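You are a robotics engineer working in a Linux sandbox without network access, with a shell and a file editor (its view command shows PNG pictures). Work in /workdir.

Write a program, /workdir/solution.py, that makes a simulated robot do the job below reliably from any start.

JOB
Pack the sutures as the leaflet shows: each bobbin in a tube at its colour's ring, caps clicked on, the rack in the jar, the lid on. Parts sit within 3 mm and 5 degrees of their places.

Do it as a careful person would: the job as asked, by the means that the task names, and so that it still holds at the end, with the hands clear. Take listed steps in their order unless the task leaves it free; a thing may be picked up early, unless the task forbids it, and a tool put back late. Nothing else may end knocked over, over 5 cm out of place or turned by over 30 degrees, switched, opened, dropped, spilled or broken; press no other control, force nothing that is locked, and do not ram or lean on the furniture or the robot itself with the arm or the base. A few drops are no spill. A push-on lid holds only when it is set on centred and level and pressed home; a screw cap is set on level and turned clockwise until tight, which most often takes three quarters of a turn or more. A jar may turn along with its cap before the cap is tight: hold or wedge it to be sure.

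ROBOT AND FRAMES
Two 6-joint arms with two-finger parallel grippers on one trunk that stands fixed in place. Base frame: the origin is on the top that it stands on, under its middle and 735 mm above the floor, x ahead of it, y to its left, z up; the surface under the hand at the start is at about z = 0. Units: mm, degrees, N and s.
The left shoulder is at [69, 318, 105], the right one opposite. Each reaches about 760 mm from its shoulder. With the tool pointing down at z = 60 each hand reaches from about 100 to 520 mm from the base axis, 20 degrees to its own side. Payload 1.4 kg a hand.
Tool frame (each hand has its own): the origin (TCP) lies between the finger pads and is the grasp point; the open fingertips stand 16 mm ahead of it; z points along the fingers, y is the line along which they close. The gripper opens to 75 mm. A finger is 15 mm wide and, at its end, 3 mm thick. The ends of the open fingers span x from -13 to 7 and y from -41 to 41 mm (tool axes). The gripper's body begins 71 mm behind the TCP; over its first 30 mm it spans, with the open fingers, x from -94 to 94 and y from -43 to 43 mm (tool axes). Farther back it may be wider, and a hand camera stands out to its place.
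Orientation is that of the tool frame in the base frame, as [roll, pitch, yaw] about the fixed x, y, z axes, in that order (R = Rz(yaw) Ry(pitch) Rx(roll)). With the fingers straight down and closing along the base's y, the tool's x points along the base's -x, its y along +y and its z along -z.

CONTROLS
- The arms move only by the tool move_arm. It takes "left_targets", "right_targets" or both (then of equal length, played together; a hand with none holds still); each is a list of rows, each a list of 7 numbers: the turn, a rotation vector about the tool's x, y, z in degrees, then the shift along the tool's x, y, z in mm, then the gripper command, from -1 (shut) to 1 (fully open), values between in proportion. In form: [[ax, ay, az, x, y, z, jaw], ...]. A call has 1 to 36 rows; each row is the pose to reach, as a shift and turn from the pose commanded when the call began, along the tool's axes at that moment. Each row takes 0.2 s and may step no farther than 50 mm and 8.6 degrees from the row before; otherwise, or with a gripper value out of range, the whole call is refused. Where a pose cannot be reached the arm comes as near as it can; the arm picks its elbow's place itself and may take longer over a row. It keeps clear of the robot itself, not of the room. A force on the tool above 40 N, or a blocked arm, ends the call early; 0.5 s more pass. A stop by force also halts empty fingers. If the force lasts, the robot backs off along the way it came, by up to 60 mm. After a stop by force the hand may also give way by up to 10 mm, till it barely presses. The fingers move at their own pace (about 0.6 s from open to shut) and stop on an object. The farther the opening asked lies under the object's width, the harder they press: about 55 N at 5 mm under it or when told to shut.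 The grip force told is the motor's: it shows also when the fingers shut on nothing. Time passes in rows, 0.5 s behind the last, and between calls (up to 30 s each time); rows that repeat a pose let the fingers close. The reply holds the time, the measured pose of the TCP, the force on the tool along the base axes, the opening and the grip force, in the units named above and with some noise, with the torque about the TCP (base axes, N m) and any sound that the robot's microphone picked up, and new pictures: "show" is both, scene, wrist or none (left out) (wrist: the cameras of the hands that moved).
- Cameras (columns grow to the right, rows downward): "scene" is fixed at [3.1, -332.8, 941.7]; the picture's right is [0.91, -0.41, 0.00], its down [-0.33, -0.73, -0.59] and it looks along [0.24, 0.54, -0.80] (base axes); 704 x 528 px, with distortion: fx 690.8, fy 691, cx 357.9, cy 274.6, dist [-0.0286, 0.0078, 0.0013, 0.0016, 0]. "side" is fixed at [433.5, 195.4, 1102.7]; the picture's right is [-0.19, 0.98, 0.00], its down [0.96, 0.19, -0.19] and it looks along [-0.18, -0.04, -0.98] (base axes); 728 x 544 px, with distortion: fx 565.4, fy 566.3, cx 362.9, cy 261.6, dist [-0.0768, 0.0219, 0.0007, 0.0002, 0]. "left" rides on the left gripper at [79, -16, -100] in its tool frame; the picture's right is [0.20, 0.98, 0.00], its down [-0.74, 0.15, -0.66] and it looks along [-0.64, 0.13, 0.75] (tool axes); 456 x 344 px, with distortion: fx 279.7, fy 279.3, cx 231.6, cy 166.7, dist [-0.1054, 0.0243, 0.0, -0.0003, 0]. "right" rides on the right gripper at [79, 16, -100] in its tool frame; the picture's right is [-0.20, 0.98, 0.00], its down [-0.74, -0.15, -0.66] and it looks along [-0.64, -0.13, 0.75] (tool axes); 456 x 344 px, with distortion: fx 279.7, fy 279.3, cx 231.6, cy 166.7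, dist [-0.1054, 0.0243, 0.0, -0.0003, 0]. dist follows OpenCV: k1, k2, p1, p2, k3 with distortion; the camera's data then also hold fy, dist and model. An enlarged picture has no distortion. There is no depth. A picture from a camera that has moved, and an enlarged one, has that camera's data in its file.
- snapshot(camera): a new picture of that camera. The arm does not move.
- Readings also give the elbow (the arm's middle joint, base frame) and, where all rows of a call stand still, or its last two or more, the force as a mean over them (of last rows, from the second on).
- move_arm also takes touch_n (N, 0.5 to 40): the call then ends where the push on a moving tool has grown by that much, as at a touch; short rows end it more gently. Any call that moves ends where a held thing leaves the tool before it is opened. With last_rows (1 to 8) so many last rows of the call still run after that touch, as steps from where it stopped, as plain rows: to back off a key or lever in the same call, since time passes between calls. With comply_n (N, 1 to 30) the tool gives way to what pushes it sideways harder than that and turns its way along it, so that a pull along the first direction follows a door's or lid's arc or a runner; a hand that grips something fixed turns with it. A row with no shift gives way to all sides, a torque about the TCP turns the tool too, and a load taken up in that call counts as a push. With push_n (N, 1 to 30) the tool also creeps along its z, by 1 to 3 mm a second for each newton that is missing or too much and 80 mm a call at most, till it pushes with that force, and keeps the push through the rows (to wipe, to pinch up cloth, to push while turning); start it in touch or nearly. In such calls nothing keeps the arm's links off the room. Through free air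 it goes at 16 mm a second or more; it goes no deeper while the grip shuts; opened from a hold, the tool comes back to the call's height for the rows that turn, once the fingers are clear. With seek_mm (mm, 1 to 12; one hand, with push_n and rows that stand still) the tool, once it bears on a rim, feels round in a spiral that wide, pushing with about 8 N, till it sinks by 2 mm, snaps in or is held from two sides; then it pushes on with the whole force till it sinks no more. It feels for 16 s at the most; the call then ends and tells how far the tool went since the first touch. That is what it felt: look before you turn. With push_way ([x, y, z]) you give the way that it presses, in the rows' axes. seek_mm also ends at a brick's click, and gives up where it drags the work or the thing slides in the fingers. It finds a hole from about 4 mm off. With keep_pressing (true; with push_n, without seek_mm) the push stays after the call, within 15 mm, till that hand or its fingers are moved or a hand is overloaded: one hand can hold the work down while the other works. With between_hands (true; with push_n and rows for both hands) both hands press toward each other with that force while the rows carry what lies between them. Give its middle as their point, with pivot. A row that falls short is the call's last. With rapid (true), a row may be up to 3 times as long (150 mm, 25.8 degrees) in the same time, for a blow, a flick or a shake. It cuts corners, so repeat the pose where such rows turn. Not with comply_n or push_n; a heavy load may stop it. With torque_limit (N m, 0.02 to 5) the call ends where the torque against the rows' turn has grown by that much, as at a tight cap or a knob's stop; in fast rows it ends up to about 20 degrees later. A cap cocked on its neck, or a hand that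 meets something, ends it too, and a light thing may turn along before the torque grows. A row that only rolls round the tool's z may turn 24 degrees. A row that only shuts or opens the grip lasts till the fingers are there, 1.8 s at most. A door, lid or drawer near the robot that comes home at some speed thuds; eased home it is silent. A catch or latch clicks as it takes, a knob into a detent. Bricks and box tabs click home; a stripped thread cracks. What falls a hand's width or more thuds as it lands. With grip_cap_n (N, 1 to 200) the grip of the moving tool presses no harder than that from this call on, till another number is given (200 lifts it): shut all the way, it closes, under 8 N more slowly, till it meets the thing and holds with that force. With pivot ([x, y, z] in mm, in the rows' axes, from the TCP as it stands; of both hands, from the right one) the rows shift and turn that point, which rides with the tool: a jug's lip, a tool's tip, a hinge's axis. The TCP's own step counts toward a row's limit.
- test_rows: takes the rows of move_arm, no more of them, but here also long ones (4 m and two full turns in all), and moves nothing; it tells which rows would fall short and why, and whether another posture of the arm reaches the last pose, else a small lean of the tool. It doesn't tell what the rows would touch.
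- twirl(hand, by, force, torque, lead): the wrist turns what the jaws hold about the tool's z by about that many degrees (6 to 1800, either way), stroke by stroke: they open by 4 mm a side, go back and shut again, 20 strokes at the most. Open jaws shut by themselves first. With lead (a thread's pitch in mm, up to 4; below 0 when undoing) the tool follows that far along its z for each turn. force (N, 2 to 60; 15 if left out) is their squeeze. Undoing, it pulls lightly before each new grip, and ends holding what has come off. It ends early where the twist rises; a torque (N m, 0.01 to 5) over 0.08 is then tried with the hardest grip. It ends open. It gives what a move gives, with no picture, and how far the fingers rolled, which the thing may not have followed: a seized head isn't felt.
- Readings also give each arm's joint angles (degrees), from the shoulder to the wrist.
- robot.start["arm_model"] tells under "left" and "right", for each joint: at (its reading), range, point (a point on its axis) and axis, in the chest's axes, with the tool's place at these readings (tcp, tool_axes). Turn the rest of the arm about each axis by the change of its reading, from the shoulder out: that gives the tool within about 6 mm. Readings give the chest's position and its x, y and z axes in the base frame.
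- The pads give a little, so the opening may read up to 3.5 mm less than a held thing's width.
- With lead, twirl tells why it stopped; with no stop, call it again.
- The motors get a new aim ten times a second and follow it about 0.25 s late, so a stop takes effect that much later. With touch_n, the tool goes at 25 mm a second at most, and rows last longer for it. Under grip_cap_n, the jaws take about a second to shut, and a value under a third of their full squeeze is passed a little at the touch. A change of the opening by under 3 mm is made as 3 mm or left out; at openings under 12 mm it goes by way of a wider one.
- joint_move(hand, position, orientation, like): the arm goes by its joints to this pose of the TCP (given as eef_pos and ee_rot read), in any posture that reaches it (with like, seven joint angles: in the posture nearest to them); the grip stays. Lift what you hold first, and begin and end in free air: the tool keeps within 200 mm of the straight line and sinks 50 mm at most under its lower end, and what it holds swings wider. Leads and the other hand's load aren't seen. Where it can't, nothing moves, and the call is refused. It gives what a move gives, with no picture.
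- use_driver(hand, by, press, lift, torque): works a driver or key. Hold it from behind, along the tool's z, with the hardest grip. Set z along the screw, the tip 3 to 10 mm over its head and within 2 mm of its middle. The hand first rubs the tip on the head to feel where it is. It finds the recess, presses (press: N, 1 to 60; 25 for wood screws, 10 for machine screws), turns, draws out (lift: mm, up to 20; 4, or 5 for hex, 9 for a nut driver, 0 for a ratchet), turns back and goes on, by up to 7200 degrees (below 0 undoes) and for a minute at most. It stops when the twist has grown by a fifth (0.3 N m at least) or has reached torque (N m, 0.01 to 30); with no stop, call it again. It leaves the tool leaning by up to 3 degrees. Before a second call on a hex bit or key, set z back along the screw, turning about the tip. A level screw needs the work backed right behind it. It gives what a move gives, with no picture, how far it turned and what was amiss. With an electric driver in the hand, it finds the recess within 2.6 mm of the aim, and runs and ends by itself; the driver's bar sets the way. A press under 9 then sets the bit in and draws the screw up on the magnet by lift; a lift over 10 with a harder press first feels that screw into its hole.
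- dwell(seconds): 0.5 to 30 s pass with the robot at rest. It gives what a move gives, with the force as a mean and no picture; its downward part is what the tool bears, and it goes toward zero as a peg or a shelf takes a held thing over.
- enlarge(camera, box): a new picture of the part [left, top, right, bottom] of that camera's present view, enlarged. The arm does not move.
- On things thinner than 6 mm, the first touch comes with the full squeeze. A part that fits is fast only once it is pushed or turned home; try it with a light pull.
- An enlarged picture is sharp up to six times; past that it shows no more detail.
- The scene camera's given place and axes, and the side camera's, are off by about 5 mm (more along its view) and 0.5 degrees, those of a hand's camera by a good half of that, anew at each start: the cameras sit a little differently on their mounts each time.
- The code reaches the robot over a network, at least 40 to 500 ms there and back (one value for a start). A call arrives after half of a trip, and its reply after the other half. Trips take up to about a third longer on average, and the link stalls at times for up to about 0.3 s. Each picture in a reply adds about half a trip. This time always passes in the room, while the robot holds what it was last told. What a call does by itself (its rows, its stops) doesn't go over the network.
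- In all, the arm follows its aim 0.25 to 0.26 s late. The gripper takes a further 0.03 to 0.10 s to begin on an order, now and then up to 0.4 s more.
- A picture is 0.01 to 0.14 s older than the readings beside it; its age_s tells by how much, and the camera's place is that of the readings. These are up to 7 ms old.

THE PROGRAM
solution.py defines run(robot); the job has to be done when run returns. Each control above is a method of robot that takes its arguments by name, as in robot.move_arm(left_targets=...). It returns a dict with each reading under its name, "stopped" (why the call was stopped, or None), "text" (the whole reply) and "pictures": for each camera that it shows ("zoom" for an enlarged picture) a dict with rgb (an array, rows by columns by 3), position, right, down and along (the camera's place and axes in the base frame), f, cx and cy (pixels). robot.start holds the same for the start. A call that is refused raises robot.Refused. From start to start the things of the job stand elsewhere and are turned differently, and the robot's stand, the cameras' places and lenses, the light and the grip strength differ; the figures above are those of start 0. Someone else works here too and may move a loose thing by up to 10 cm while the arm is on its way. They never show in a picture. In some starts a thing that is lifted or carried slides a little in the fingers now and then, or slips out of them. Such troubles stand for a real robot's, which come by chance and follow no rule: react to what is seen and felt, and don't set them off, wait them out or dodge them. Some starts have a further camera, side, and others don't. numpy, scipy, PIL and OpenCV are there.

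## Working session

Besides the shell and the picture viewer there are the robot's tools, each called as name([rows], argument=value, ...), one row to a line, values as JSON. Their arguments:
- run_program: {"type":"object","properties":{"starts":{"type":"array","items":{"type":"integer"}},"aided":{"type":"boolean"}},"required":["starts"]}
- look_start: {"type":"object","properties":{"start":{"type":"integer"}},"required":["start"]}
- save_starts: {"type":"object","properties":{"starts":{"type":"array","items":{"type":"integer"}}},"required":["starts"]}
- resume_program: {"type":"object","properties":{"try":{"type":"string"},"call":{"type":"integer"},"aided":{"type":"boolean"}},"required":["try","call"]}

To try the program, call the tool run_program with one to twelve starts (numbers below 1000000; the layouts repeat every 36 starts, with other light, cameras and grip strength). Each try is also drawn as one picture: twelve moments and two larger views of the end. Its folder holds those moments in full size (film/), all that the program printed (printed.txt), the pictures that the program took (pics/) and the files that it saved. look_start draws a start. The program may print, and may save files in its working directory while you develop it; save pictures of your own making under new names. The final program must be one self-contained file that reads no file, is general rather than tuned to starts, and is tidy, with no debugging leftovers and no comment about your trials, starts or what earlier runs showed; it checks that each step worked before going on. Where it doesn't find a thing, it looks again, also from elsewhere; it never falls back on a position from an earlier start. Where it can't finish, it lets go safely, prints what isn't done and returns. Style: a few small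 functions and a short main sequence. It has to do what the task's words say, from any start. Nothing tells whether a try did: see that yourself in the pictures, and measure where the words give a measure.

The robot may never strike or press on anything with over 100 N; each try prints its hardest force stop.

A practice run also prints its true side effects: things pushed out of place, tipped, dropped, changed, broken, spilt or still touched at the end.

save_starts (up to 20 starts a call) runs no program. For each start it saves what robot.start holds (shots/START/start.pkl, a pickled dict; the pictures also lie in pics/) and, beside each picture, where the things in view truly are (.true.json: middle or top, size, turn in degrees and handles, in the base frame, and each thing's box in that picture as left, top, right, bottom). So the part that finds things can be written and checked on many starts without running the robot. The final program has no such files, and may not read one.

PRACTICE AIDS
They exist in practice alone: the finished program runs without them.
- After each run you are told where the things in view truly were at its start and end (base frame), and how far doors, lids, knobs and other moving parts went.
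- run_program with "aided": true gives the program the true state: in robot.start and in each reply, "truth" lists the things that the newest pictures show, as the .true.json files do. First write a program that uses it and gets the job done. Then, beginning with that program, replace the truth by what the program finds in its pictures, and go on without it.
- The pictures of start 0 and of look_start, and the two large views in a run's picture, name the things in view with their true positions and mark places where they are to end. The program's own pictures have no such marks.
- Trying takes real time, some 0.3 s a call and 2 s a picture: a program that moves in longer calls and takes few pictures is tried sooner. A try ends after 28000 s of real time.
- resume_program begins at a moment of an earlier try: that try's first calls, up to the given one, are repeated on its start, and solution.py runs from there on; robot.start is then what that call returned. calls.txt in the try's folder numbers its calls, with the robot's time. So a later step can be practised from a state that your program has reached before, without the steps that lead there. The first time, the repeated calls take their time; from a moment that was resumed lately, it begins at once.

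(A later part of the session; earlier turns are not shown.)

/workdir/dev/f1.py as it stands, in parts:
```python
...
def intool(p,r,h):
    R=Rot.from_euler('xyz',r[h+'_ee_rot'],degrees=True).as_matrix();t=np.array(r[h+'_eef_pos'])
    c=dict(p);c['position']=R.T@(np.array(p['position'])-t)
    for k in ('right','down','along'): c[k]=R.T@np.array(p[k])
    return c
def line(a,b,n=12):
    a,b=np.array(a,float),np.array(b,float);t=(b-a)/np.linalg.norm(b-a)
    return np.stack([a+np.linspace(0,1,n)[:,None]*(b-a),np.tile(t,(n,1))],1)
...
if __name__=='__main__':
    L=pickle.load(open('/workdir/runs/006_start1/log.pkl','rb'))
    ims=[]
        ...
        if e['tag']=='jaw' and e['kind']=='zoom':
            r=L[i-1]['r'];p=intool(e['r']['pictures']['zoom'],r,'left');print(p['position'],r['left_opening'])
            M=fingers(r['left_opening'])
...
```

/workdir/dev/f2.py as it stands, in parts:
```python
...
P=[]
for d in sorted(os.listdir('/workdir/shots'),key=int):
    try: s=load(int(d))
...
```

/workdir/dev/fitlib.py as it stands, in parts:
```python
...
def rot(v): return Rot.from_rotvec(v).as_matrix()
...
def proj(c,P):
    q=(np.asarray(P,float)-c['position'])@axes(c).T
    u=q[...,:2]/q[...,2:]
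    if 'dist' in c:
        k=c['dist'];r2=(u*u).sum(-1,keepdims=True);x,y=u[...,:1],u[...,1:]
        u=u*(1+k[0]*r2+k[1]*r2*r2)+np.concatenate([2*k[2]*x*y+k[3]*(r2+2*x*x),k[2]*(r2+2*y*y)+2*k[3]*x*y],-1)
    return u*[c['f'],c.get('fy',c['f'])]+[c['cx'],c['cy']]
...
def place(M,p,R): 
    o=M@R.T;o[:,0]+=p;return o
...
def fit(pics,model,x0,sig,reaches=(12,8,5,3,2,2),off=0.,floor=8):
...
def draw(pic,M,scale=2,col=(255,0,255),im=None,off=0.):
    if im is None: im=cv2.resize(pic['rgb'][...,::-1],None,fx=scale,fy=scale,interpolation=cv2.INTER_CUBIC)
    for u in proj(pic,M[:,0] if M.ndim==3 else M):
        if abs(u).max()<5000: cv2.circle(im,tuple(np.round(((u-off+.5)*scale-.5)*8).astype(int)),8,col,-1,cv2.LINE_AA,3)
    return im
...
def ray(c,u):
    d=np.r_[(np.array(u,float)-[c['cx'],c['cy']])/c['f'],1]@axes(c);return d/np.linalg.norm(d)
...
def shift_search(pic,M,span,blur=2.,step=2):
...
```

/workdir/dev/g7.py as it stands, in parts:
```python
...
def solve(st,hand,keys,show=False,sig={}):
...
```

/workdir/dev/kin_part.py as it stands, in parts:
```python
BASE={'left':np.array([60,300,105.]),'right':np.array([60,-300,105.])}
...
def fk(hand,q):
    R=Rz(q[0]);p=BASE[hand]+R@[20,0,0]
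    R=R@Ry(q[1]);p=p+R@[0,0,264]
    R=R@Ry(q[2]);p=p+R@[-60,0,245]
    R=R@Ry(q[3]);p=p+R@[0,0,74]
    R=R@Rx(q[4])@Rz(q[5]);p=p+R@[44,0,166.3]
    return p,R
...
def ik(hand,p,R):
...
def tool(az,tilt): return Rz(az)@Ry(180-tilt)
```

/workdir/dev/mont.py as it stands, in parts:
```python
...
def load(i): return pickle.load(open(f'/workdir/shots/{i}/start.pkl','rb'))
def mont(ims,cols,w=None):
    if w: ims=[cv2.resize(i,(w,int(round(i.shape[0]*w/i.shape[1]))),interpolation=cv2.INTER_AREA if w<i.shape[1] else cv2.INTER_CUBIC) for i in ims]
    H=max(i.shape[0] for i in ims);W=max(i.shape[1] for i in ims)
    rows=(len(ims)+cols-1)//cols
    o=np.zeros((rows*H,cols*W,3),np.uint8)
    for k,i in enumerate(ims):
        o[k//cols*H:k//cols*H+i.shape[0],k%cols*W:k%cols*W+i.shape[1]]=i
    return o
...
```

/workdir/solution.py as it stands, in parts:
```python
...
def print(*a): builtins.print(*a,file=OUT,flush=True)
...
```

View /workdir/view/a.png

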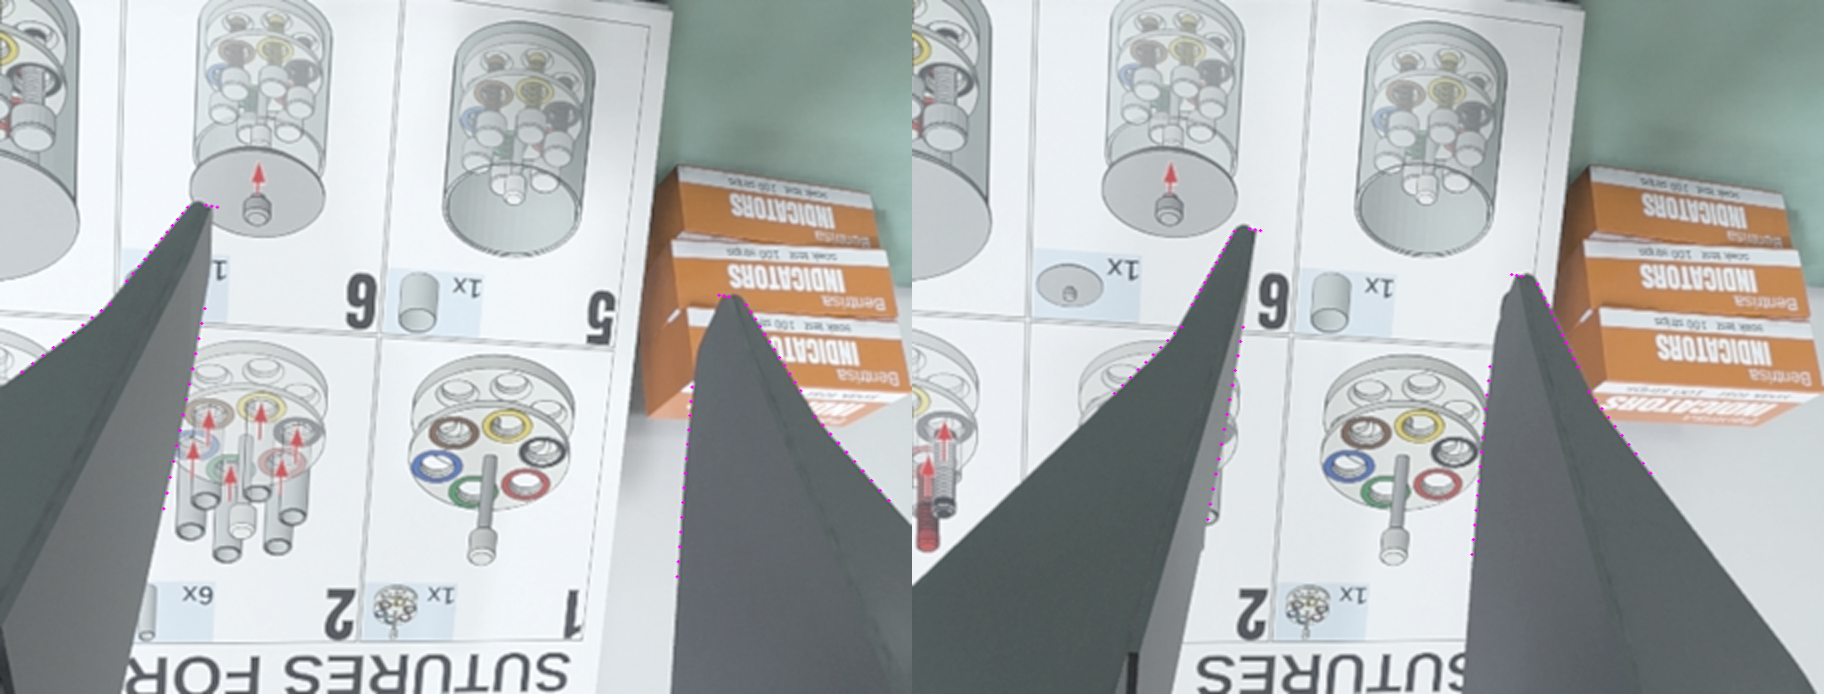

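```bash
cd /workdir/dev; cat > f3.py <<'EOF'
from f1 import *
SEG0=np.array([[(6.5,4.0,13),(6.5,7.4,-4)],[(6.5,8.4,-10),(6.5,13,-22)],[(-9,.3,11.5),(-29,.8,-11)],[(6,1.0,16),(6,2.2,16)]],float)
NS=(12,10,14,3)
def fing(w,S): return np.concatenate([line(a*[1,s,1]+[0,s*w/2,0],b*[1,s,1]+[0,s*w/2,0],n) for s in(1,-1) for (a,b),n in zip(S,NS)])
def shape(g):
    S=SEG0.copy();S[:3,:,:2]+=g[:12].reshape(3,2,2);S[3,:,2]+=g[12];S[3,:,0]+=g[13];return S
P=[]
for d in sorted(os.listdir('/workdir/shots'),key=int):
    try: s=load(int(d))
    except Exception: continue
    for h in('left','right'):
        pics=[(intool(s['pictures'][h],s,h),75.)]
        if d=='1' and h=='left':
            L=pickle.load(open('/workdir/runs/006_start1/log.pkl','rb'))
            pics+=[(intool(e['r']['pictures']['zoom'],L[i-1]['r'],'left'),L[i-1]['r']['left_opening']) for i,e in enumerate(L) if e['tag']=='jaw' and e['kind']=='zoom' and L[i-1]['r']['left_opening']>5]
            for p,w in pics:
                p['position']=pics[0][0]['position']
        P.append((pics,d,h))
T=np.zeros((len(P),3));g=np.zeros(14)
for k,(pics,d,h) in enumerate(P):
    p=pics[0][0];sh,_=shift_search(p,fing(75,SEG0),16,1,1);c=np.array([0,0,10.]);T[k]=p['position']+ray(p,proj(p,c)+sh)*np.linalg.norm(c-p['position'])-c
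for it,reach in enumerate((5,4,4,3,3,2,2,2,2)):
    n=14+3*len(P);N=np.zeros((n,n));b=np.zeros(n);Q=[]
    for k,(pics,d,h) in enumerate(P):
        x0=np.r_[g,T[k]];idx=np.r_[:14,14+3*k:17+3*k]
        for p,w in pics:
            m=lambda x:place(fing(w,shape(x[:14])),x[14:],np.eye(3))
            z=p['f']/280
            M=m(x0);u=proj(p,M[:,0]);t=proj(p,M[:,0]+.1*M[:,1])-u;t/=np.linalg.norm(t,axis=1,keepdims=True);nn=np.c_[t[:,1],-t[:,0]]
            _,j=fit([p],lambda x,pic,k:M,[0],[1e-3],reaches=(int(reach*max(1,z*.8)),));_,_,e,ok=j['info'][0]
            J=np.stack([((proj(p,m(x0+1e-3*v)[:,0])-u)*nn).sum(1)/1e-3 for v in np.eye(17)],1)
            wt=ok/(1+(e/(reach*z/2.5))**2)**2/.1*(3 if len(pics)>1 else 1)
            N[np.ix_(idx,idx)]+=(J.T*wt)@J;b[idx]+=(J.T*wt)@e;Q.append((np.sqrt(np.mean(e[abs(e)<1]**2)),(ok&(abs(e)<1)).mean(),k))
    pr=np.r_[np.full(14,1/1.5**2),np.full(n-14,1/2.5**2)];dx=np.linalg.solve(N+np.diag(pr),b-pr*np.r_[g,T.ravel()])
    g+=dx[:14];T+=dx[14:].reshape(-1,3);Q=np.array(Q)
    print(it,g,T.mean(0),np.median(Q,0)[:2],Q[Q[:,2]==2,:2].ravel())
SEG=shape(g);print(repr(SEG.round(2)))
for k,(pics,d,h) in enumerate(P):
    if d in('1','2','6','13','24'): print(d,h,T[k])
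print([(P[int(q[2])][1:],q[1].round(2)) for q in Q if q[1]<.8])
ims=[]
for p,w in P[2][0][1:]:
    M=fing(w,SEG);m=lambda x,pic,k:place(M,x,np.eye(3))
    x,j=fit([p],m,T[2],[5]*3,reaches=(5,3,3));print(x,j['rms'],j['frac'],j['sd'])
    q=dict(p);q['rgb']=(255*(p['rgb']/255.)**.6).astype(np.uint8);ims.append(draw(q,m(x,p,0),2))
cv2.imwrite('/workdir/view/a.png',mont(ims[::2],2))
EOF
python f3.py
```

```text
0 [-0.35 -0.79 -0.8  -0.79 -0.19 -1.41 -0.37 -0.98  0.76 -0.55  0.79 -0.23 -3.37  1.76] [ 0.04 -0.01 -0.15] [0.56 0.53] [0.46 0.83 0.54 0.53 0.63 0.44 0.66 0.13]
1 [-0.33 -0.78 -0.36 -1.16 -0.18 -1.4  -0.19 -1.22  1.07 -0.63  0.76 -0.31 -2.37  1.23] [ 0.05 -0.01 -0.14] [0.3  0.97] [0.33 0.95 0.65 0.71 0.5  0.88 0.55 0.59]
2 [-0.32 -0.79 -0.37 -1.15 -0.2  -1.37 -0.19 -1.24  1.1  -0.63  0.75 -0.32 -1.72  0.91] [ 0.04 -0.01 -0.12] [0.26 0.99] [0.3  0.95 0.62 0.77 0.52 0.86 0.62 0.68]
3 [-0.32 -0.8  -0.37 -1.16 -0.19 -1.39 -0.19 -1.24  1.11 -0.63  0.73 -0.31 -1.6   0.87] [ 0.04 -0.01 -0.12] [0.26 0.99] [0.28 0.95 0.61 0.82 0.52 0.86 0.65 0.74]
4 [-0.31 -0.8  -0.36 -1.16 -0.18 -1.39 -0.19 -1.25  1.12 -0.63  0.72 -0.31 -1.64  0.91] [ 0.04 -0.01 -0.12] [0.26 0.99] [0.28 0.95 0.61 0.81 0.52 0.86 0.64 0.73]
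5 [-0.29 -0.83 -0.33 -1.19 -0.15 -1.44 -0.19 -1.25  1.08 -0.63  0.7  -0.3  -1.56  0.86] [ 0.04 -0.01 -0.12] [0.26 0.99] [0.28 0.95 0.61 0.82 0.53 0.88 0.63 0.72]
6 [-0.28 -0.83 -0.32 -1.2  -0.13 -1.45 -0.19 -1.25  1.04 -0.62  0.68 -0.3  -1.53  0.85] [ 0.04 -0.01 -0.12] [0.26 0.99] [0.27 0.94 0.62 0.81 0.53 0.91 0.59 0.68]
7 [-0.28 -0.83 -0.32 -1.2  -0.13 -1.45 -0.19 -1.25  1.01 -0.61  0.68 -0.3  -1.55  0.86] [ 0.04 -0.01 -0.12] [0.26 0.99] [0.29 0.95 0.63 0.81 0.52 0.91 0.59 0.68]
8 [-0.28 -0.83 -0.32 -1.2  -0.13 -1.45 -0.19 -1.25  0.98 -0.61  0.67 -0.29 -1.57  0.88] [ 0.04 -0.01 -0.12] [0.26 0.99] [0.3  0.95 0.65 0.82 0.51 0.91 0.6  0.69]
array([[[  6.22,   3.17,  13.  ],
        [  6.18,   6.2 ,  -4.  ]],

       [[  6.37,   6.95, -10.  ],
        [  6.31,  11.75, -22.  ]],

       [[ -8.02,  -0.31,  11.5 ],
        [-28.33,   0.51, -11.  ]],

       [[  6.88,   1.  ,  14.43],
        [  6.88,   2.2 ,  14.43]]])
1 left [-0.5   0.66  0.01]
1 right [-0.63 -0.06 -1.97]
2 left [-2.89 -4.38  1.49]
2 right [-4.39 -1.83  2.01]
6 left [ 0.61 -1.19 -0.55]
6 right [-3.06  3.34  2.03]
13 left [-5.09  3.76  6.78]
13 right [-1.83 -1.76  0.4 ]
24 left [-2.   -1.82 -1.5 ]
24 right [-3.67  1.25  0.75]
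[(('1', 'left'), np.float64(0.69)), (('24', 'left'), np.float64(0.51))]
[-0.53  0.9  -0.  ] 0.35581469094551404 0.9871794871794872 [0.05 0.02 0.12]
[-0.27  0.47 -0.53] 0.33502599965390634 0.9487179487179487 [0.09 0.03 0.2 ]
[-0.19  0.46 -0.54] 0.3762229346904291 0.717948717948718 [0.17 0.05 0.32]
```

View /workdir/view/a.png

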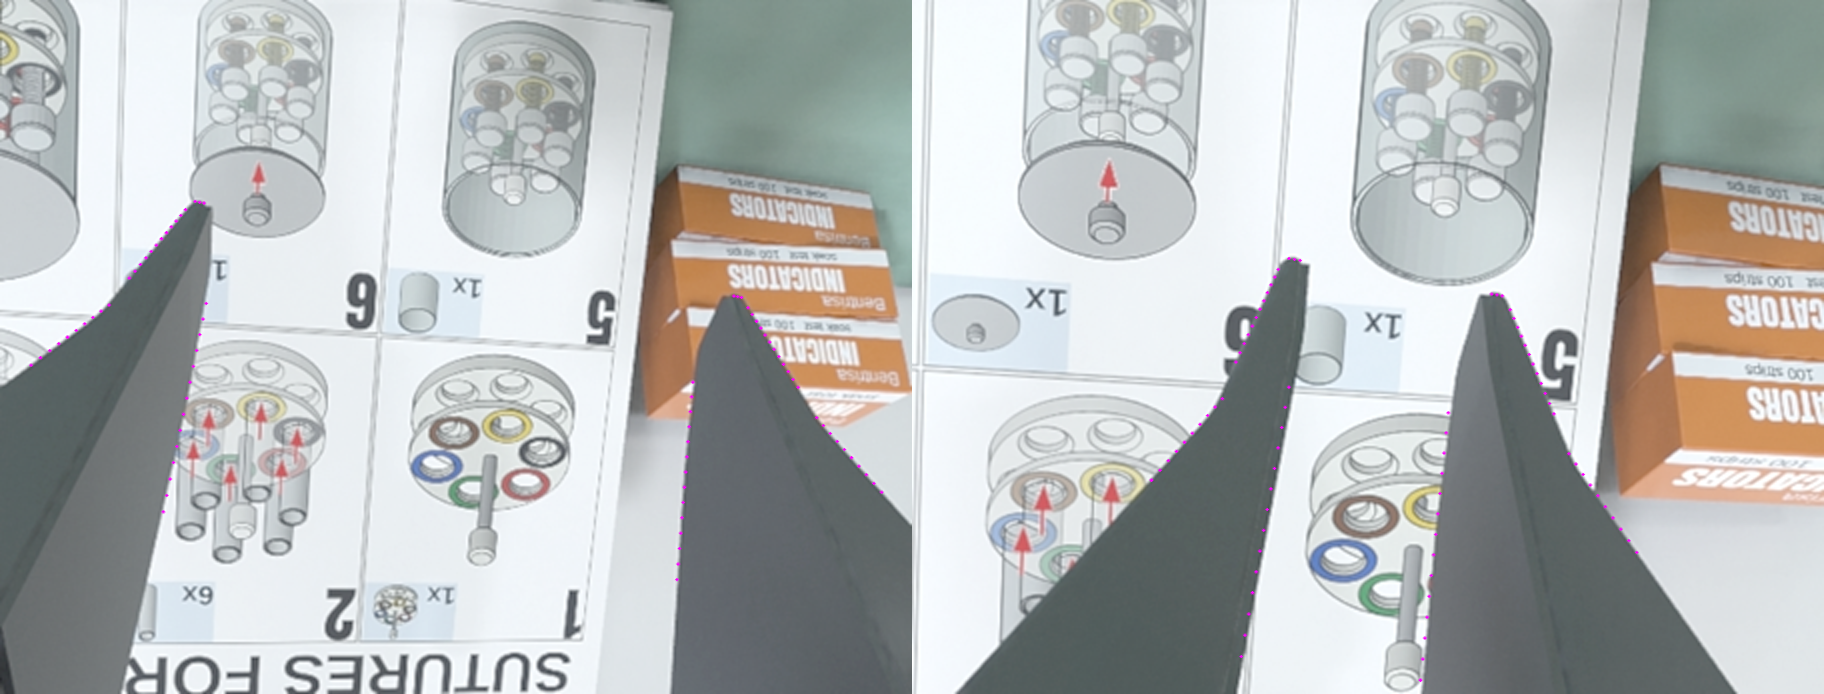

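```bash
cd /workdir
cd dev; cat > tr.py <<'EOF'
import json,glob,numpy as np
def truth(i):
    T=[]
    for f in glob.glob(f'/workdir/shots/{i}/pics/*.true.json'):
        for t in json.load(open(f))['things']:
            if not any(u['name']==t['name'] and np.linalg.norm(np.subtract(u['centre'],t['centre']))<3 for u in T): T.append(t)
    return T
def of(T,n): return [t for t in T if t['name']==n]
if __name__=='__main__':
    for i in range(36):
        T=truth(i);print(i,[len(of(T,n)) for n in ('tube rack','suture tube','suture bobbin','tube cap','soaking jar','steel lid')],{t['name'] for t in T}-{'tube rack','suture tube','suture bobbin','tube cap','soaking jar','steel lid'})
EOF
python tr.py | head -40
cat > d1.py <<'EOF'
import sys,time; sys.path.insert(0,'/workdir/dev')
from fitlib import *; from mont import *; from tr import *
from scipy.signal import fftconvolve
from scipy.ndimage import maximum_filter
np.set_printoptions(precision=2,suppress=True,linewidth=170)
PX=1.5
def field(pic,z,X,Y):
    u=proj(pic,np.dstack([X,Y,0*X+z])).astype(np.float32)
    top=cv2.remap(cv2.GaussianBlur(np.sqrt(pic['rgb'].astype(np.float32)*128),(0,0),.6),u[...,0],u[...,1],cv2.INTER_CUBIC,borderMode=cv2.BORDER_REPLICATE)
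    H,W=pic['rgb'].shape[:2];ok=(u>0).all(2)&(u<[W-1,H-1]).all(2)
    g=(cv2.Sobel(top,-1,0,1)+1j*cv2.Sobel(top,-1,1,0))/8
    G=(g*g).sum(2)
    return G/(abs(G)+K**2)*ok
K=3
def ringmap(F,r):
    n=int(r/PX+3);a=np.arange(-n,n+1)*PX;d=a[:,None]+1j*a[None]
    w=np.exp(-.5*((abs(d)-r)/(.6*PX))**2);k=w*np.exp(-2j*np.angle(d))/w.sum()
    return fftconvolve(F,k.astype(np.complex64),'same').real
HEX=31.5*np.exp(1j*np.radians(np.arange(6)*60));ROW=(np.arange(6)-2.5)*40+0j;GRID=np.array([52*(a+1j*b) for a in(-1,0,1) for b in(-.5,.5)])
M={'tube rack':(HEX,[(14.5,40)],[(47,40)],60),'suture tube':(ROW,[(9.5,28),(8,77)],[],180),'suture bobbin':(ROW,[(6.5,26),(5.7,65)],[],180),'tube cap':(GRID,[(11,20)],[],180),'soaking jar':(None,[],[(52,134),(53,1),(50,4)],0),'steel lid':(None,[],[(55,10),(10.5,37)],0)}
def find(pic,name):
    slots,each,whole,per=M[name]
    X,Y=np.meshgrid(np.arange(-50,850,PX),np.arange(-750,800,PX),indexing='ij')
    W=sum(ringmap(field(pic,z,X,Y),r) for r,z in whole)/max(1,len(whole)) if whole else 0*X
    best=W
    if each:
        E=maximum_filter(sum(ringmap(field(pic,z,X,Y),r) for r,z in each)/len(each),2).astype(np.float32);E=np.pad(E,80);best=-np.ones(X.shape,np.float32)
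        for yaw in np.arange(0,per,60/abs(slots).max()*1.5):
            s=slots*np.exp(1j*np.radians(yaw))/PX
            S=sum(E[80+int(round(a.real)):,80+int(round(a.imag)):][:X.shape[0],:X.shape[1]] for a in s)/6
            best=np.maximum(best,S)
        best=(best*3+W)/4 if whole else best
    o=[]
    for _ in range(3):
        i=np.unravel_index(best.argmax(),best.shape);o.append((X[i],Y[i],best[i]));best=np.where(np.hypot(X-X[i],Y-Y[i])<110,-1,best)
    return np.array(o)
if __name__=='__main__':
  t0=time.time()
  for i in range(0,36,2):
    s=load(i);T=truth(i)
    for c in('scene','side'):
        p={k:np.array(v) if isinstance(v,list) else v for k,v in s['pictures'][c].items()};o=f'{i:2} {c:5}'
        for n in M:
            r=find(p,n);t=np.array([x['centre'][:2] for x in of(T,n)])
            if not len(t): o+=' | ---------------';continue
            d=np.linalg.norm(r[:,:2]-t.mean(0),axis=1);ok=d<(90 if n=='tube cap' else 45)
            o+=' | '+' '.join(f"{x[2]:.2f}{'*' if k else ' '}" for x,k in zip(r,ok))
        print(o)
  print(time.time()-t0)
EOF
python d1.py
```

```text
0 [1, 6, 6, 1, 1, 1] set()
1 [1, 6, 6, 1, 1, 1] set()
2 [1, 6, 6, 1, 1, 1] set()
3 [1, 6, 6, 1, 1, 1] set()
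4 [1, 6, 6, 1, 1, 1] set()
5 [1, 6, 6, 1, 1, 1] set()
6 [1, 6, 6, 1, 1, 1] set()
7 [1, 6, 6, 1, 1, 1] set()
8 [1, 6, 6, 1, 1, 1] set()
9 [1, 6, 6, 1, 1, 1] set()
10 [1, 6, 6, 1, 1, 1] set()
11 [1, 6, 6, 1, 1, 1] set()
12 [1, 6, 6, 1, 1, 1] set()
13 [1, 6, 6, 1, 1, 1] set()
14 [1, 6, 6, 1, 1, 1] set()
15 [1, 6, 6, 1, 1, 1] set()
16 [1, 6, 6, 1, 1, 1] set()
17 [1, 6, 6, 1, 1, 1] set()
18 [1, 6, 6, 1, 1, 1] set()
19 [1, 6, 6, 1, 1, 1] set()
20 [1, 6, 6, 1, 1, 1] set()
21 [1, 6, 6, 1, 1, 1] set()
22 [1, 6, 6, 1, 1, 1] set()
23 [1, 6, 6, 1, 1, 1] set()
24 [1, 6, 6, 1, 1, 1] set()
25 [1, 6, 6, 1, 1, 1] set()
26 [1, 6, 6, 1, 1, 1] set()
27 [1, 6, 6, 1, 1, 1] set()
28 [1, 6, 6, 1, 1, 1] set()
29 [1, 6, 6, 1, 1, 1] set()
30 [1, 6, 6, 1, 1, 1] set()
31 [1, 6, 6, 1, 1, 1] set()
32 [1, 6, 6, 1, 1, 1] set()
33 [1, 6, 6, 1, 1, 1] set()
34 [1, 6, 6, 1, 1, 1] set()
35 [1, 6, 6, 1, 1, 1] set()
 0 scene | 0.85* 0.25  0.24  | 0.43* 0.25  0.25  | 0.62* 0.36  0.35  | 0.95* 0.36  0.29  | 0.49* 0.39  0.30  | 0.55  0.51  0.48*
 0 side  | 0.85* 0.31  0.28  | 0.46* 0.27  0.26  | 0.67* 0.39  0.35  | 0.55* 0.34  0.32* | 0.46  0.44  0.38* | 0.82* 0.43  0.37 
 2 scene | 0.87* 0.26  0.24  | 0.42* 0.24  0.24  | 0.43* 0.29  0.28  | 0.96* 0.38  0.30  | 0.41  0.28  0.27  | 0.57* 0.54  0.53 
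 2 side  | 0.82* 0.33  0.24  | 0.43* 0.25  0.25  | 0.55* 0.30  0.30  | 0.71* 0.34  0.33  | 0.45  0.31  0.29  | 0.58* 0.57  0.45 
 4 scene | 0.83* 0.26  0.25  | 0.31* 0.24  0.23  | 0.45* 0.29  0.25  | 0.94* 0.36  0.29  | 0.46  0.30  0.30  | 0.57  0.55  0.49*
 4 side  | 0.87* 0.27  0.25  | 0.42* 0.28  0.23  | 0.62* 0.34  0.30  | 0.61* 0.37  0.36  | 0.48  0.42  0.32* | 0.82* 0.51  0.40 
 6 scene | 0.71* 0.26  0.24  | 0.29* 0.27  0.24  | 0.41* 0.28  0.25  | 0.91* 0.35  0.28  | 0.44  0.33  0.32  | 0.64* 0.55  0.50 
 6 side  | 0.81* 0.29  0.28  | 0.26  0.24  0.24* | 0.40  0.32* 0.28  | 0.55* 0.35  0.34  | 0.51* 0.46  0.30  | 0.72* 0.48  0.37 
 8 scene | 0.85* 0.24  0.22  | 0.38* 0.26  0.26  | 0.37* 0.25  0.24  | 0.96* 0.35  0.27  | 0.46  0.29  0.28  | 0.52  0.45* 0.45 
 8 side  | 0.87* 0.34  0.28  | 0.44* 0.29  0.26  | 0.64* 0.35  0.34  | 0.47* 0.37  0.36  | 0.54  0.38* 0.37  | 0.77* 0.43  0.42 
10 scene | 0.80* 0.26  0.24  | 0.36* 0.27  0.24  | 0.59* 0.31  0.30  | 0.78* 0.40* 0.33  | 0.40  0.28  0.27  | 0.54  0.49  0.36*
10 side  | 0.81* 0.29  0.26  | 0.26  0.24  0.24  | 0.36* 0.30  0.28  | 0.92* 0.35  0.34  | 0.47* 0.37  0.36  | 0.51  0.47  0.47 
12 scene | 0.81* 0.36  0.26  | 0.29* 0.27  0.24  | 0.46* 0.34  0.25  | 0.94* 0.35  0.29  | 0.38  0.37* 0.30  | 0.53  0.49  0.44 
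12 side  | 0.77* 0.29  0.28  | 0.39* 0.36  0.27  | 0.59* 0.33  0.30  | 0.50  0.49* 0.36  | 0.52  0.40  0.38  | 0.57  0.48  0.46*
14 scene | 0.34* 0.30  0.29  | 0.24* 0.23  0.22  | 0.37* 0.27  0.24  | 0.93* 0.32  0.28  | 0.40* 0.34  0.29  | 0.57  0.56* 0.46 
14 side  | 0.85* 0.31  0.29  | 0.48* 0.32  0.27  | 0.66* 0.33  0.32  | 0.44  0.36  0.35  | 0.40* 0.39  0.37  | 0.68* 0.48  0.46 
16 scene | 0.84* 0.29  0.27  | 0.38* 0.26  0.24  | 0.53* 0.35  0.34  | 0.93* 0.34  0.31  | 0.38  0.33  0.27  | 0.54  0.50  0.47*
16 side  | 0.83* 0.26  0.23  | 0.45* 0.27  0.26  | 0.47* 0.27  0.27  | 0.72* 0.34  0.29  | 0.54  0.24  0.22  | 0.51  0.47  0.29 
18 scene | 0.74* 0.27  0.24  | 0.32  0.25  0.24  | 0.54* 0.37  0.29  | 0.93* 0.34  0.30  | 0.38  0.31  0.24* | 0.54  0.50  0.44 
18 side  | 0.88* 0.29  0.28  | 0.38* 0.26  0.26  | 0.63* 0.39  0.37  | 0.88* 0.33  0.32  | 0.41  0.40  0.39* | 0.50  0.50* 0.48 
20 scene | 0.85* 0.25  0.24  | 0.36* 0.25  0.24  | 0.54* 0.36  0.32  | 0.91* 0.36  0.32* | 0.43  0.27  0.24  | 0.55  0.43  0.42 
20 side  | 0.79* 0.31  0.28  | 0.25  0.23  0.22  | 0.44  0.28  0.25  | 0.79* 0.33  0.33  | 0.60* 0.47  0.31  | 0.61  0.54* 0.46 
22 scene | 0.81* 0.29  0.25  | 0.45* 0.25  0.24  | 0.43* 0.28  0.28  | 0.93* 0.34  0.28  | 0.40  0.31  0.26  | 0.58* 0.54  0.50 
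22 side  | 0.75* 0.35  0.28  | 0.26* 0.25  0.21  | 0.52* 0.30  0.27  | 0.92* 0.31  0.31  | 0.41  0.30  0.29  | 0.54  0.52  0.48*
24 scene | 0.51* 0.31  0.24  | 0.26  0.25  0.24  | 0.46* 0.34  0.30  | 0.95* 0.31  0.29  | 0.46* 0.37  0.28  | 0.55  0.49  0.41 
24 side  | 0.53* 0.25  0.25  | 0.42* 0.29  0.27  | 0.64* 0.44  0.38  | 0.43* 0.31  0.30  | 0.41* 0.32  0.29  | 0.55* 0.43  0.37 
26 scene | 0.67* 0.26  0.24  | 0.30  0.22  0.21  | 0.49* 0.27  0.26  | 0.94* 0.38  0.29  | 0.37  0.36* 0.27  | 0.55  0.49* 0.47 
26 side  | 0.32  0.30* 0.27  | 0.40* 0.37  0.27  | 0.60* 0.33  0.32  | 0.35  0.32  0.32  | 0.47* 0.38  0.32  | 0.60* 0.45  0.44 
28 scene | 0.77* 0.25  0.23  | 0.30  0.23  0.22  | 0.51* 0.30  0.27  | 0.96* 0.36  0.33  | 0.44  0.34  0.30  | 0.61  0.46  0.43 
28 side  | 0.85* 0.32  0.31  | 0.35* 0.31  0.27  | 0.63* 0.33  0.32  | 0.87* 0.34  0.31  | 0.58* 0.43  0.42  | 0.49  0.46* 0.46 
30 scene | 0.86* 0.27  0.25  | 0.60* 0.35  0.30  | 0.57* 0.34  0.32  | 0.64* 0.36  0.32  | 0.40  0.40* 0.30  | 0.67* 0.47  0.41 
30 side  | 0.83* 0.31  0.25  | 0.34  0.34* 0.23  | 0.64* 0.36  0.35  | 0.44* 0.34  0.33  | 0.42* 0.42  0.33  | 0.75* 0.43  0.36 
32 scene | 0.85* 0.25  0.25  | 0.56* 0.29  0.28  | 0.54* 0.33  0.30  | 0.94* 0.33  0.29  | 0.46  0.29  0.28  | 0.52  0.44  0.43*
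32 side  | 0.84* 0.26  0.26  | 0.36* 0.27  0.26  | 0.50* 0.31  0.27  | 0.77* 0.31  0.30  | 0.69* 0.45  0.29  | 0.52* 0.51  0.46 
34 scene | 0.77* 0.28  0.27  | 0.45* 0.27  0.27  | 0.60* 0.37  0.33  | 0.74* 0.38  0.35  | 0.36  0.26  0.25  | 0.52  0.48  0.35 
34 side  | 0.78* 0.31  0.30  | 0.28  0.27  0.25  | 0.62* 0.35  0.29  | 0.55* 0.43  0.35  | 0.51* 0.41  0.39  | 0.77* 0.47  0.45 
67.21284866333008
```

```bash
cd /workdir/dev; python - <<'EOF'
from d1 import *
ims=[]
for i in (2,4,8,10,16,18,22,28,34):
    s=load(i);T=truth(i)
    for c in('scene','side'):
        p={k:np.array(v) if isinstance(v,list) else v for k,v in s['pictures'][c].items()}
        for n in ('soaking jar',):
            u=proj(p,np.array(of(T,n)[0]['centre']));im=cv2.getRectSubPix(p['rgb'][...,::-1].copy(),(150,150),tuple(u));ims.append(im)
a=mont(ims,6,300)
L=pickle.load(open('/workdir/runs/006_start1/log.pkl','rb'))
b=mont([p['rgb'][...,::-1] for e in L for p in e['r']['pictures'].values() if e['tag'] in('jar','lid')],3,600)
cv2.imwrite('/workdir/view/a.png',np.vstack([a,np.pad(b,((0,0),(0,a.shape[1]-b.shape[1]),(0,0)))]))
EOF
```

```text
(no output)
```

View /workdir/view/a.png

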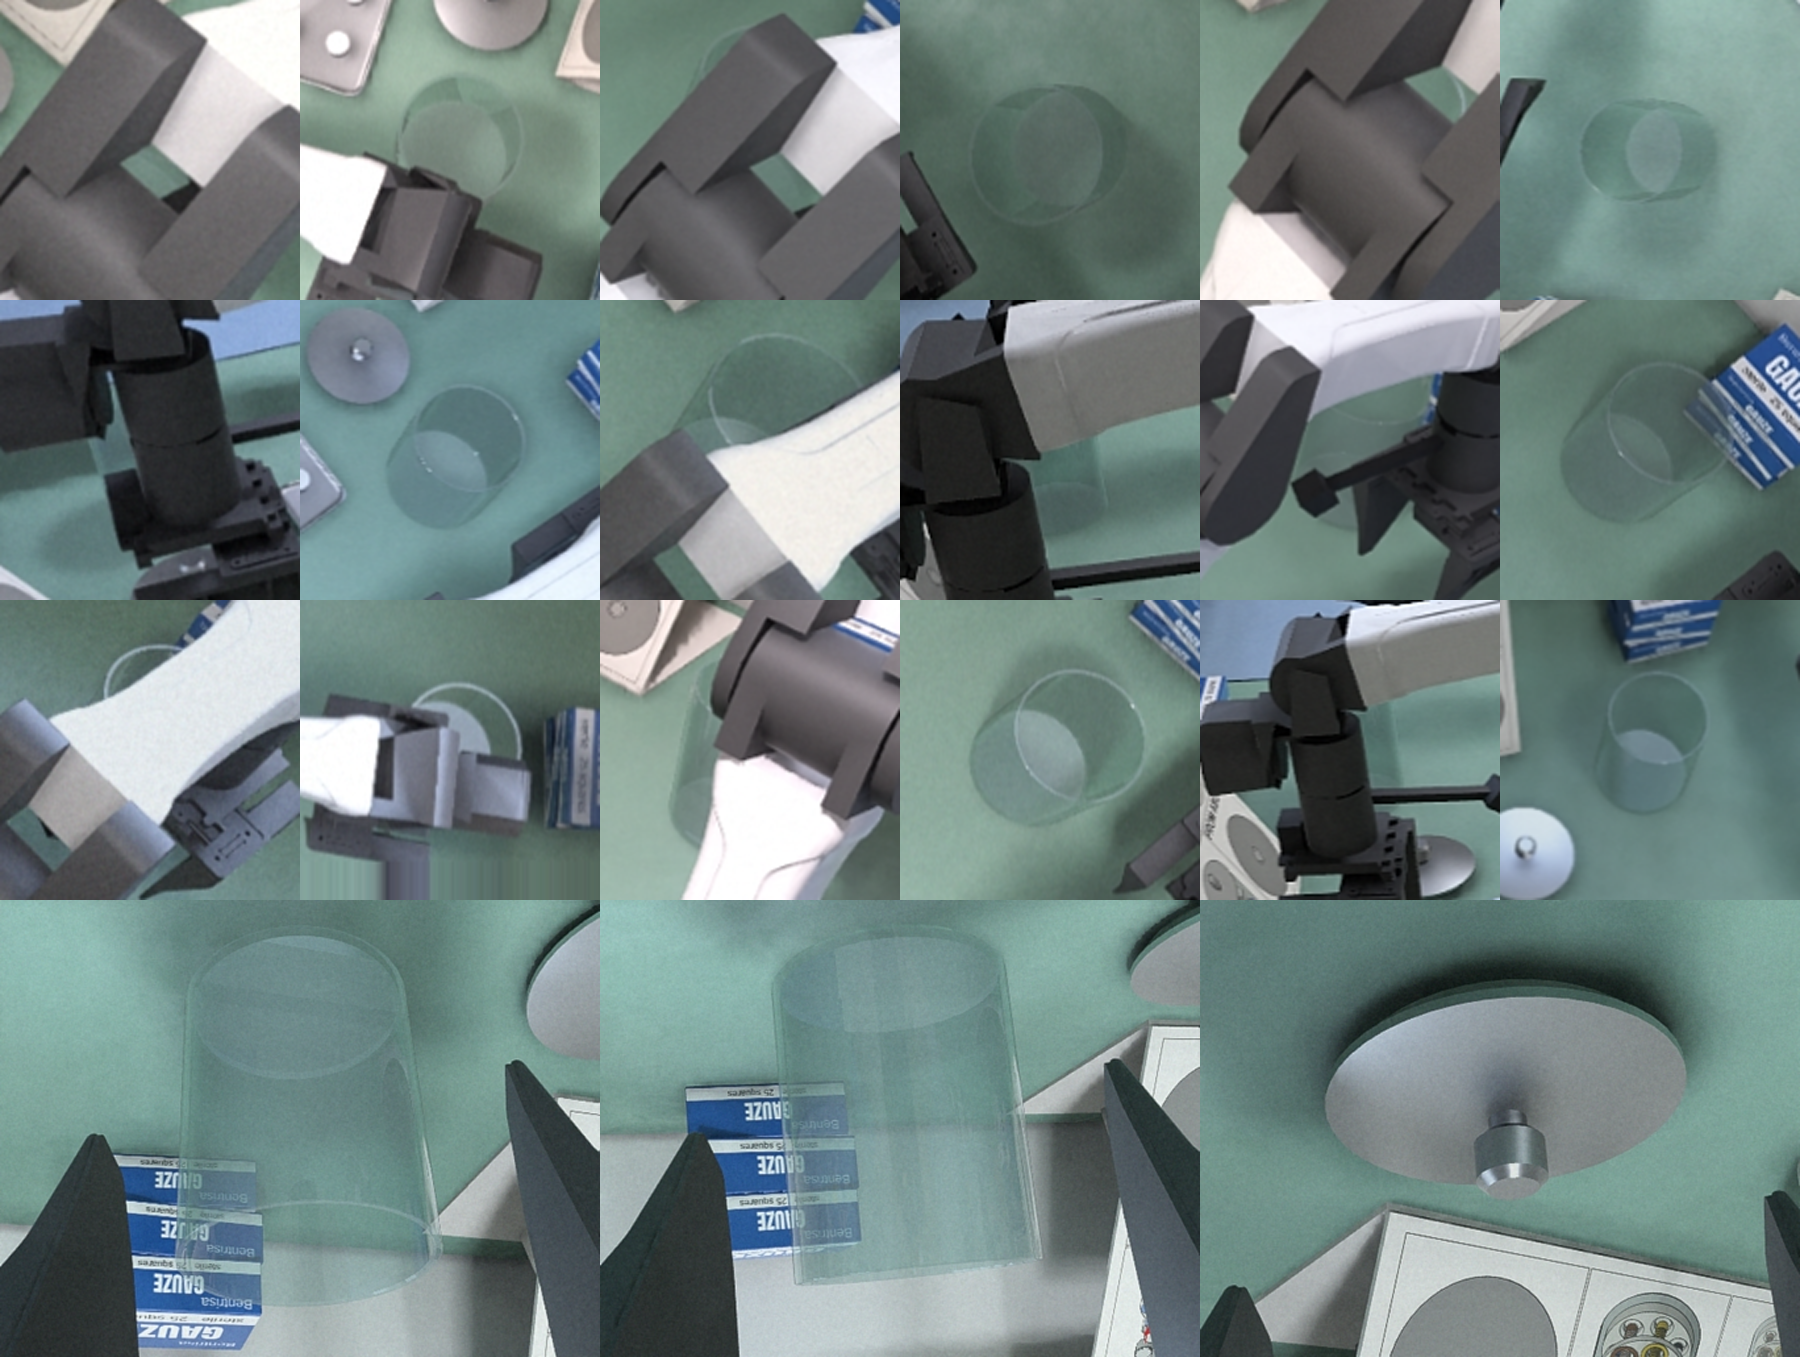

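```bash
cd /workdir/dev; cat > g9.py <<'EOF'
from g7 import *
R=[('left',[0.72,0.23,-0.25,4.64,0.84,2.66],[16.92,-1.96,-6.41],[0.18,-0.39]),('right',[0.76,0.3,-0.8,3.79,2.23,-0.66],[13.2,2.6,-6.7],[0.02,-0.46]),
('left',[0.08,0.69,0.02,0.47,-0.18,0.4],[1.13,-0.62,-2.59],[0.03,-0.98]),('right',[0.18,0.44,0.13,-0.59,0.13,-0.98],[-0.18,-0.62,-2.22],[-0.08,-0.83]),
('left',[0.03,0.78,-0.34,-0.35,-1.3,3.24],[-3.85,-4.97,-2.73],[0.03,-0.89]),('right',[0.75,0.98,0.04,-3.33,0.55,1.48],[-9.99,-4.67,1.],[-0.09,-0.86]),
('left',[-0.05,0.67,-0.29,-2.51,0.31,0.44],[-9.79,1.87,-1.59],[0.16,-0.8]),('right',[-0.51,0.18,-0.33,-1.89,-0.75,-0.27],[-9.38,1.03,-1.3],[0.01,-0.36])]
for r,z,t in ((250,100,0),(340,100,0),(340,130,0),(400,60,0),(340,100,20)):
    E=[]
    for h,o,b,bt in R:
        q=ik(h,BASE[h]*[1,1,0]+[r,0,z],tool(0,t));p0,_=fk(h,q);p1,_=fk(h,q+o);E.append(BASE[h]+rot(np.radians([*bt,0]))@(p1-BASE[h])+b-p0)
    E=np.array(E);print(r,z,t,q.round(0),E.mean(0),E.std(0))
print(E)
EOF
python g9.py
```

```text
250 100 0 [  0.   5. 105.  70.   0.   0.] [ 0.77  0.06 -0.81] [1.65 1.1  0.56]
340 100 0 [ 0. 25. 80. 75.  0.  0.] [ 0.67  0.44 -0.55] [1.67 0.85 0.65]
340 130 0 [ 0. 25. 72. 82.  0.  0.] [ 0.47  0.42 -0.56] [1.75 0.81 0.64]
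400 60 0 [ 0. 41. 64. 75.  0.  0.] [ 0.79  0.72 -0.38] [1.63 0.99 0.73]
340 100 20 [  0.   6. 104.  50.   0.   0.] [ 0.67  0.44 -0.26] [1.66 0.85 3.34]
[[-1.48  1.7  -6.74]
 [ 0.96 -0.03 -3.84]
 [-0.92  0.68 -1.06]
 [ 1.72 -0.68  0.03]
 [-0.77  1.47  0.32]
 [ 3.73 -0.51  3.16]
 [ 2.06  1.01  2.99]
 [ 0.07 -0.11  3.08]]
```

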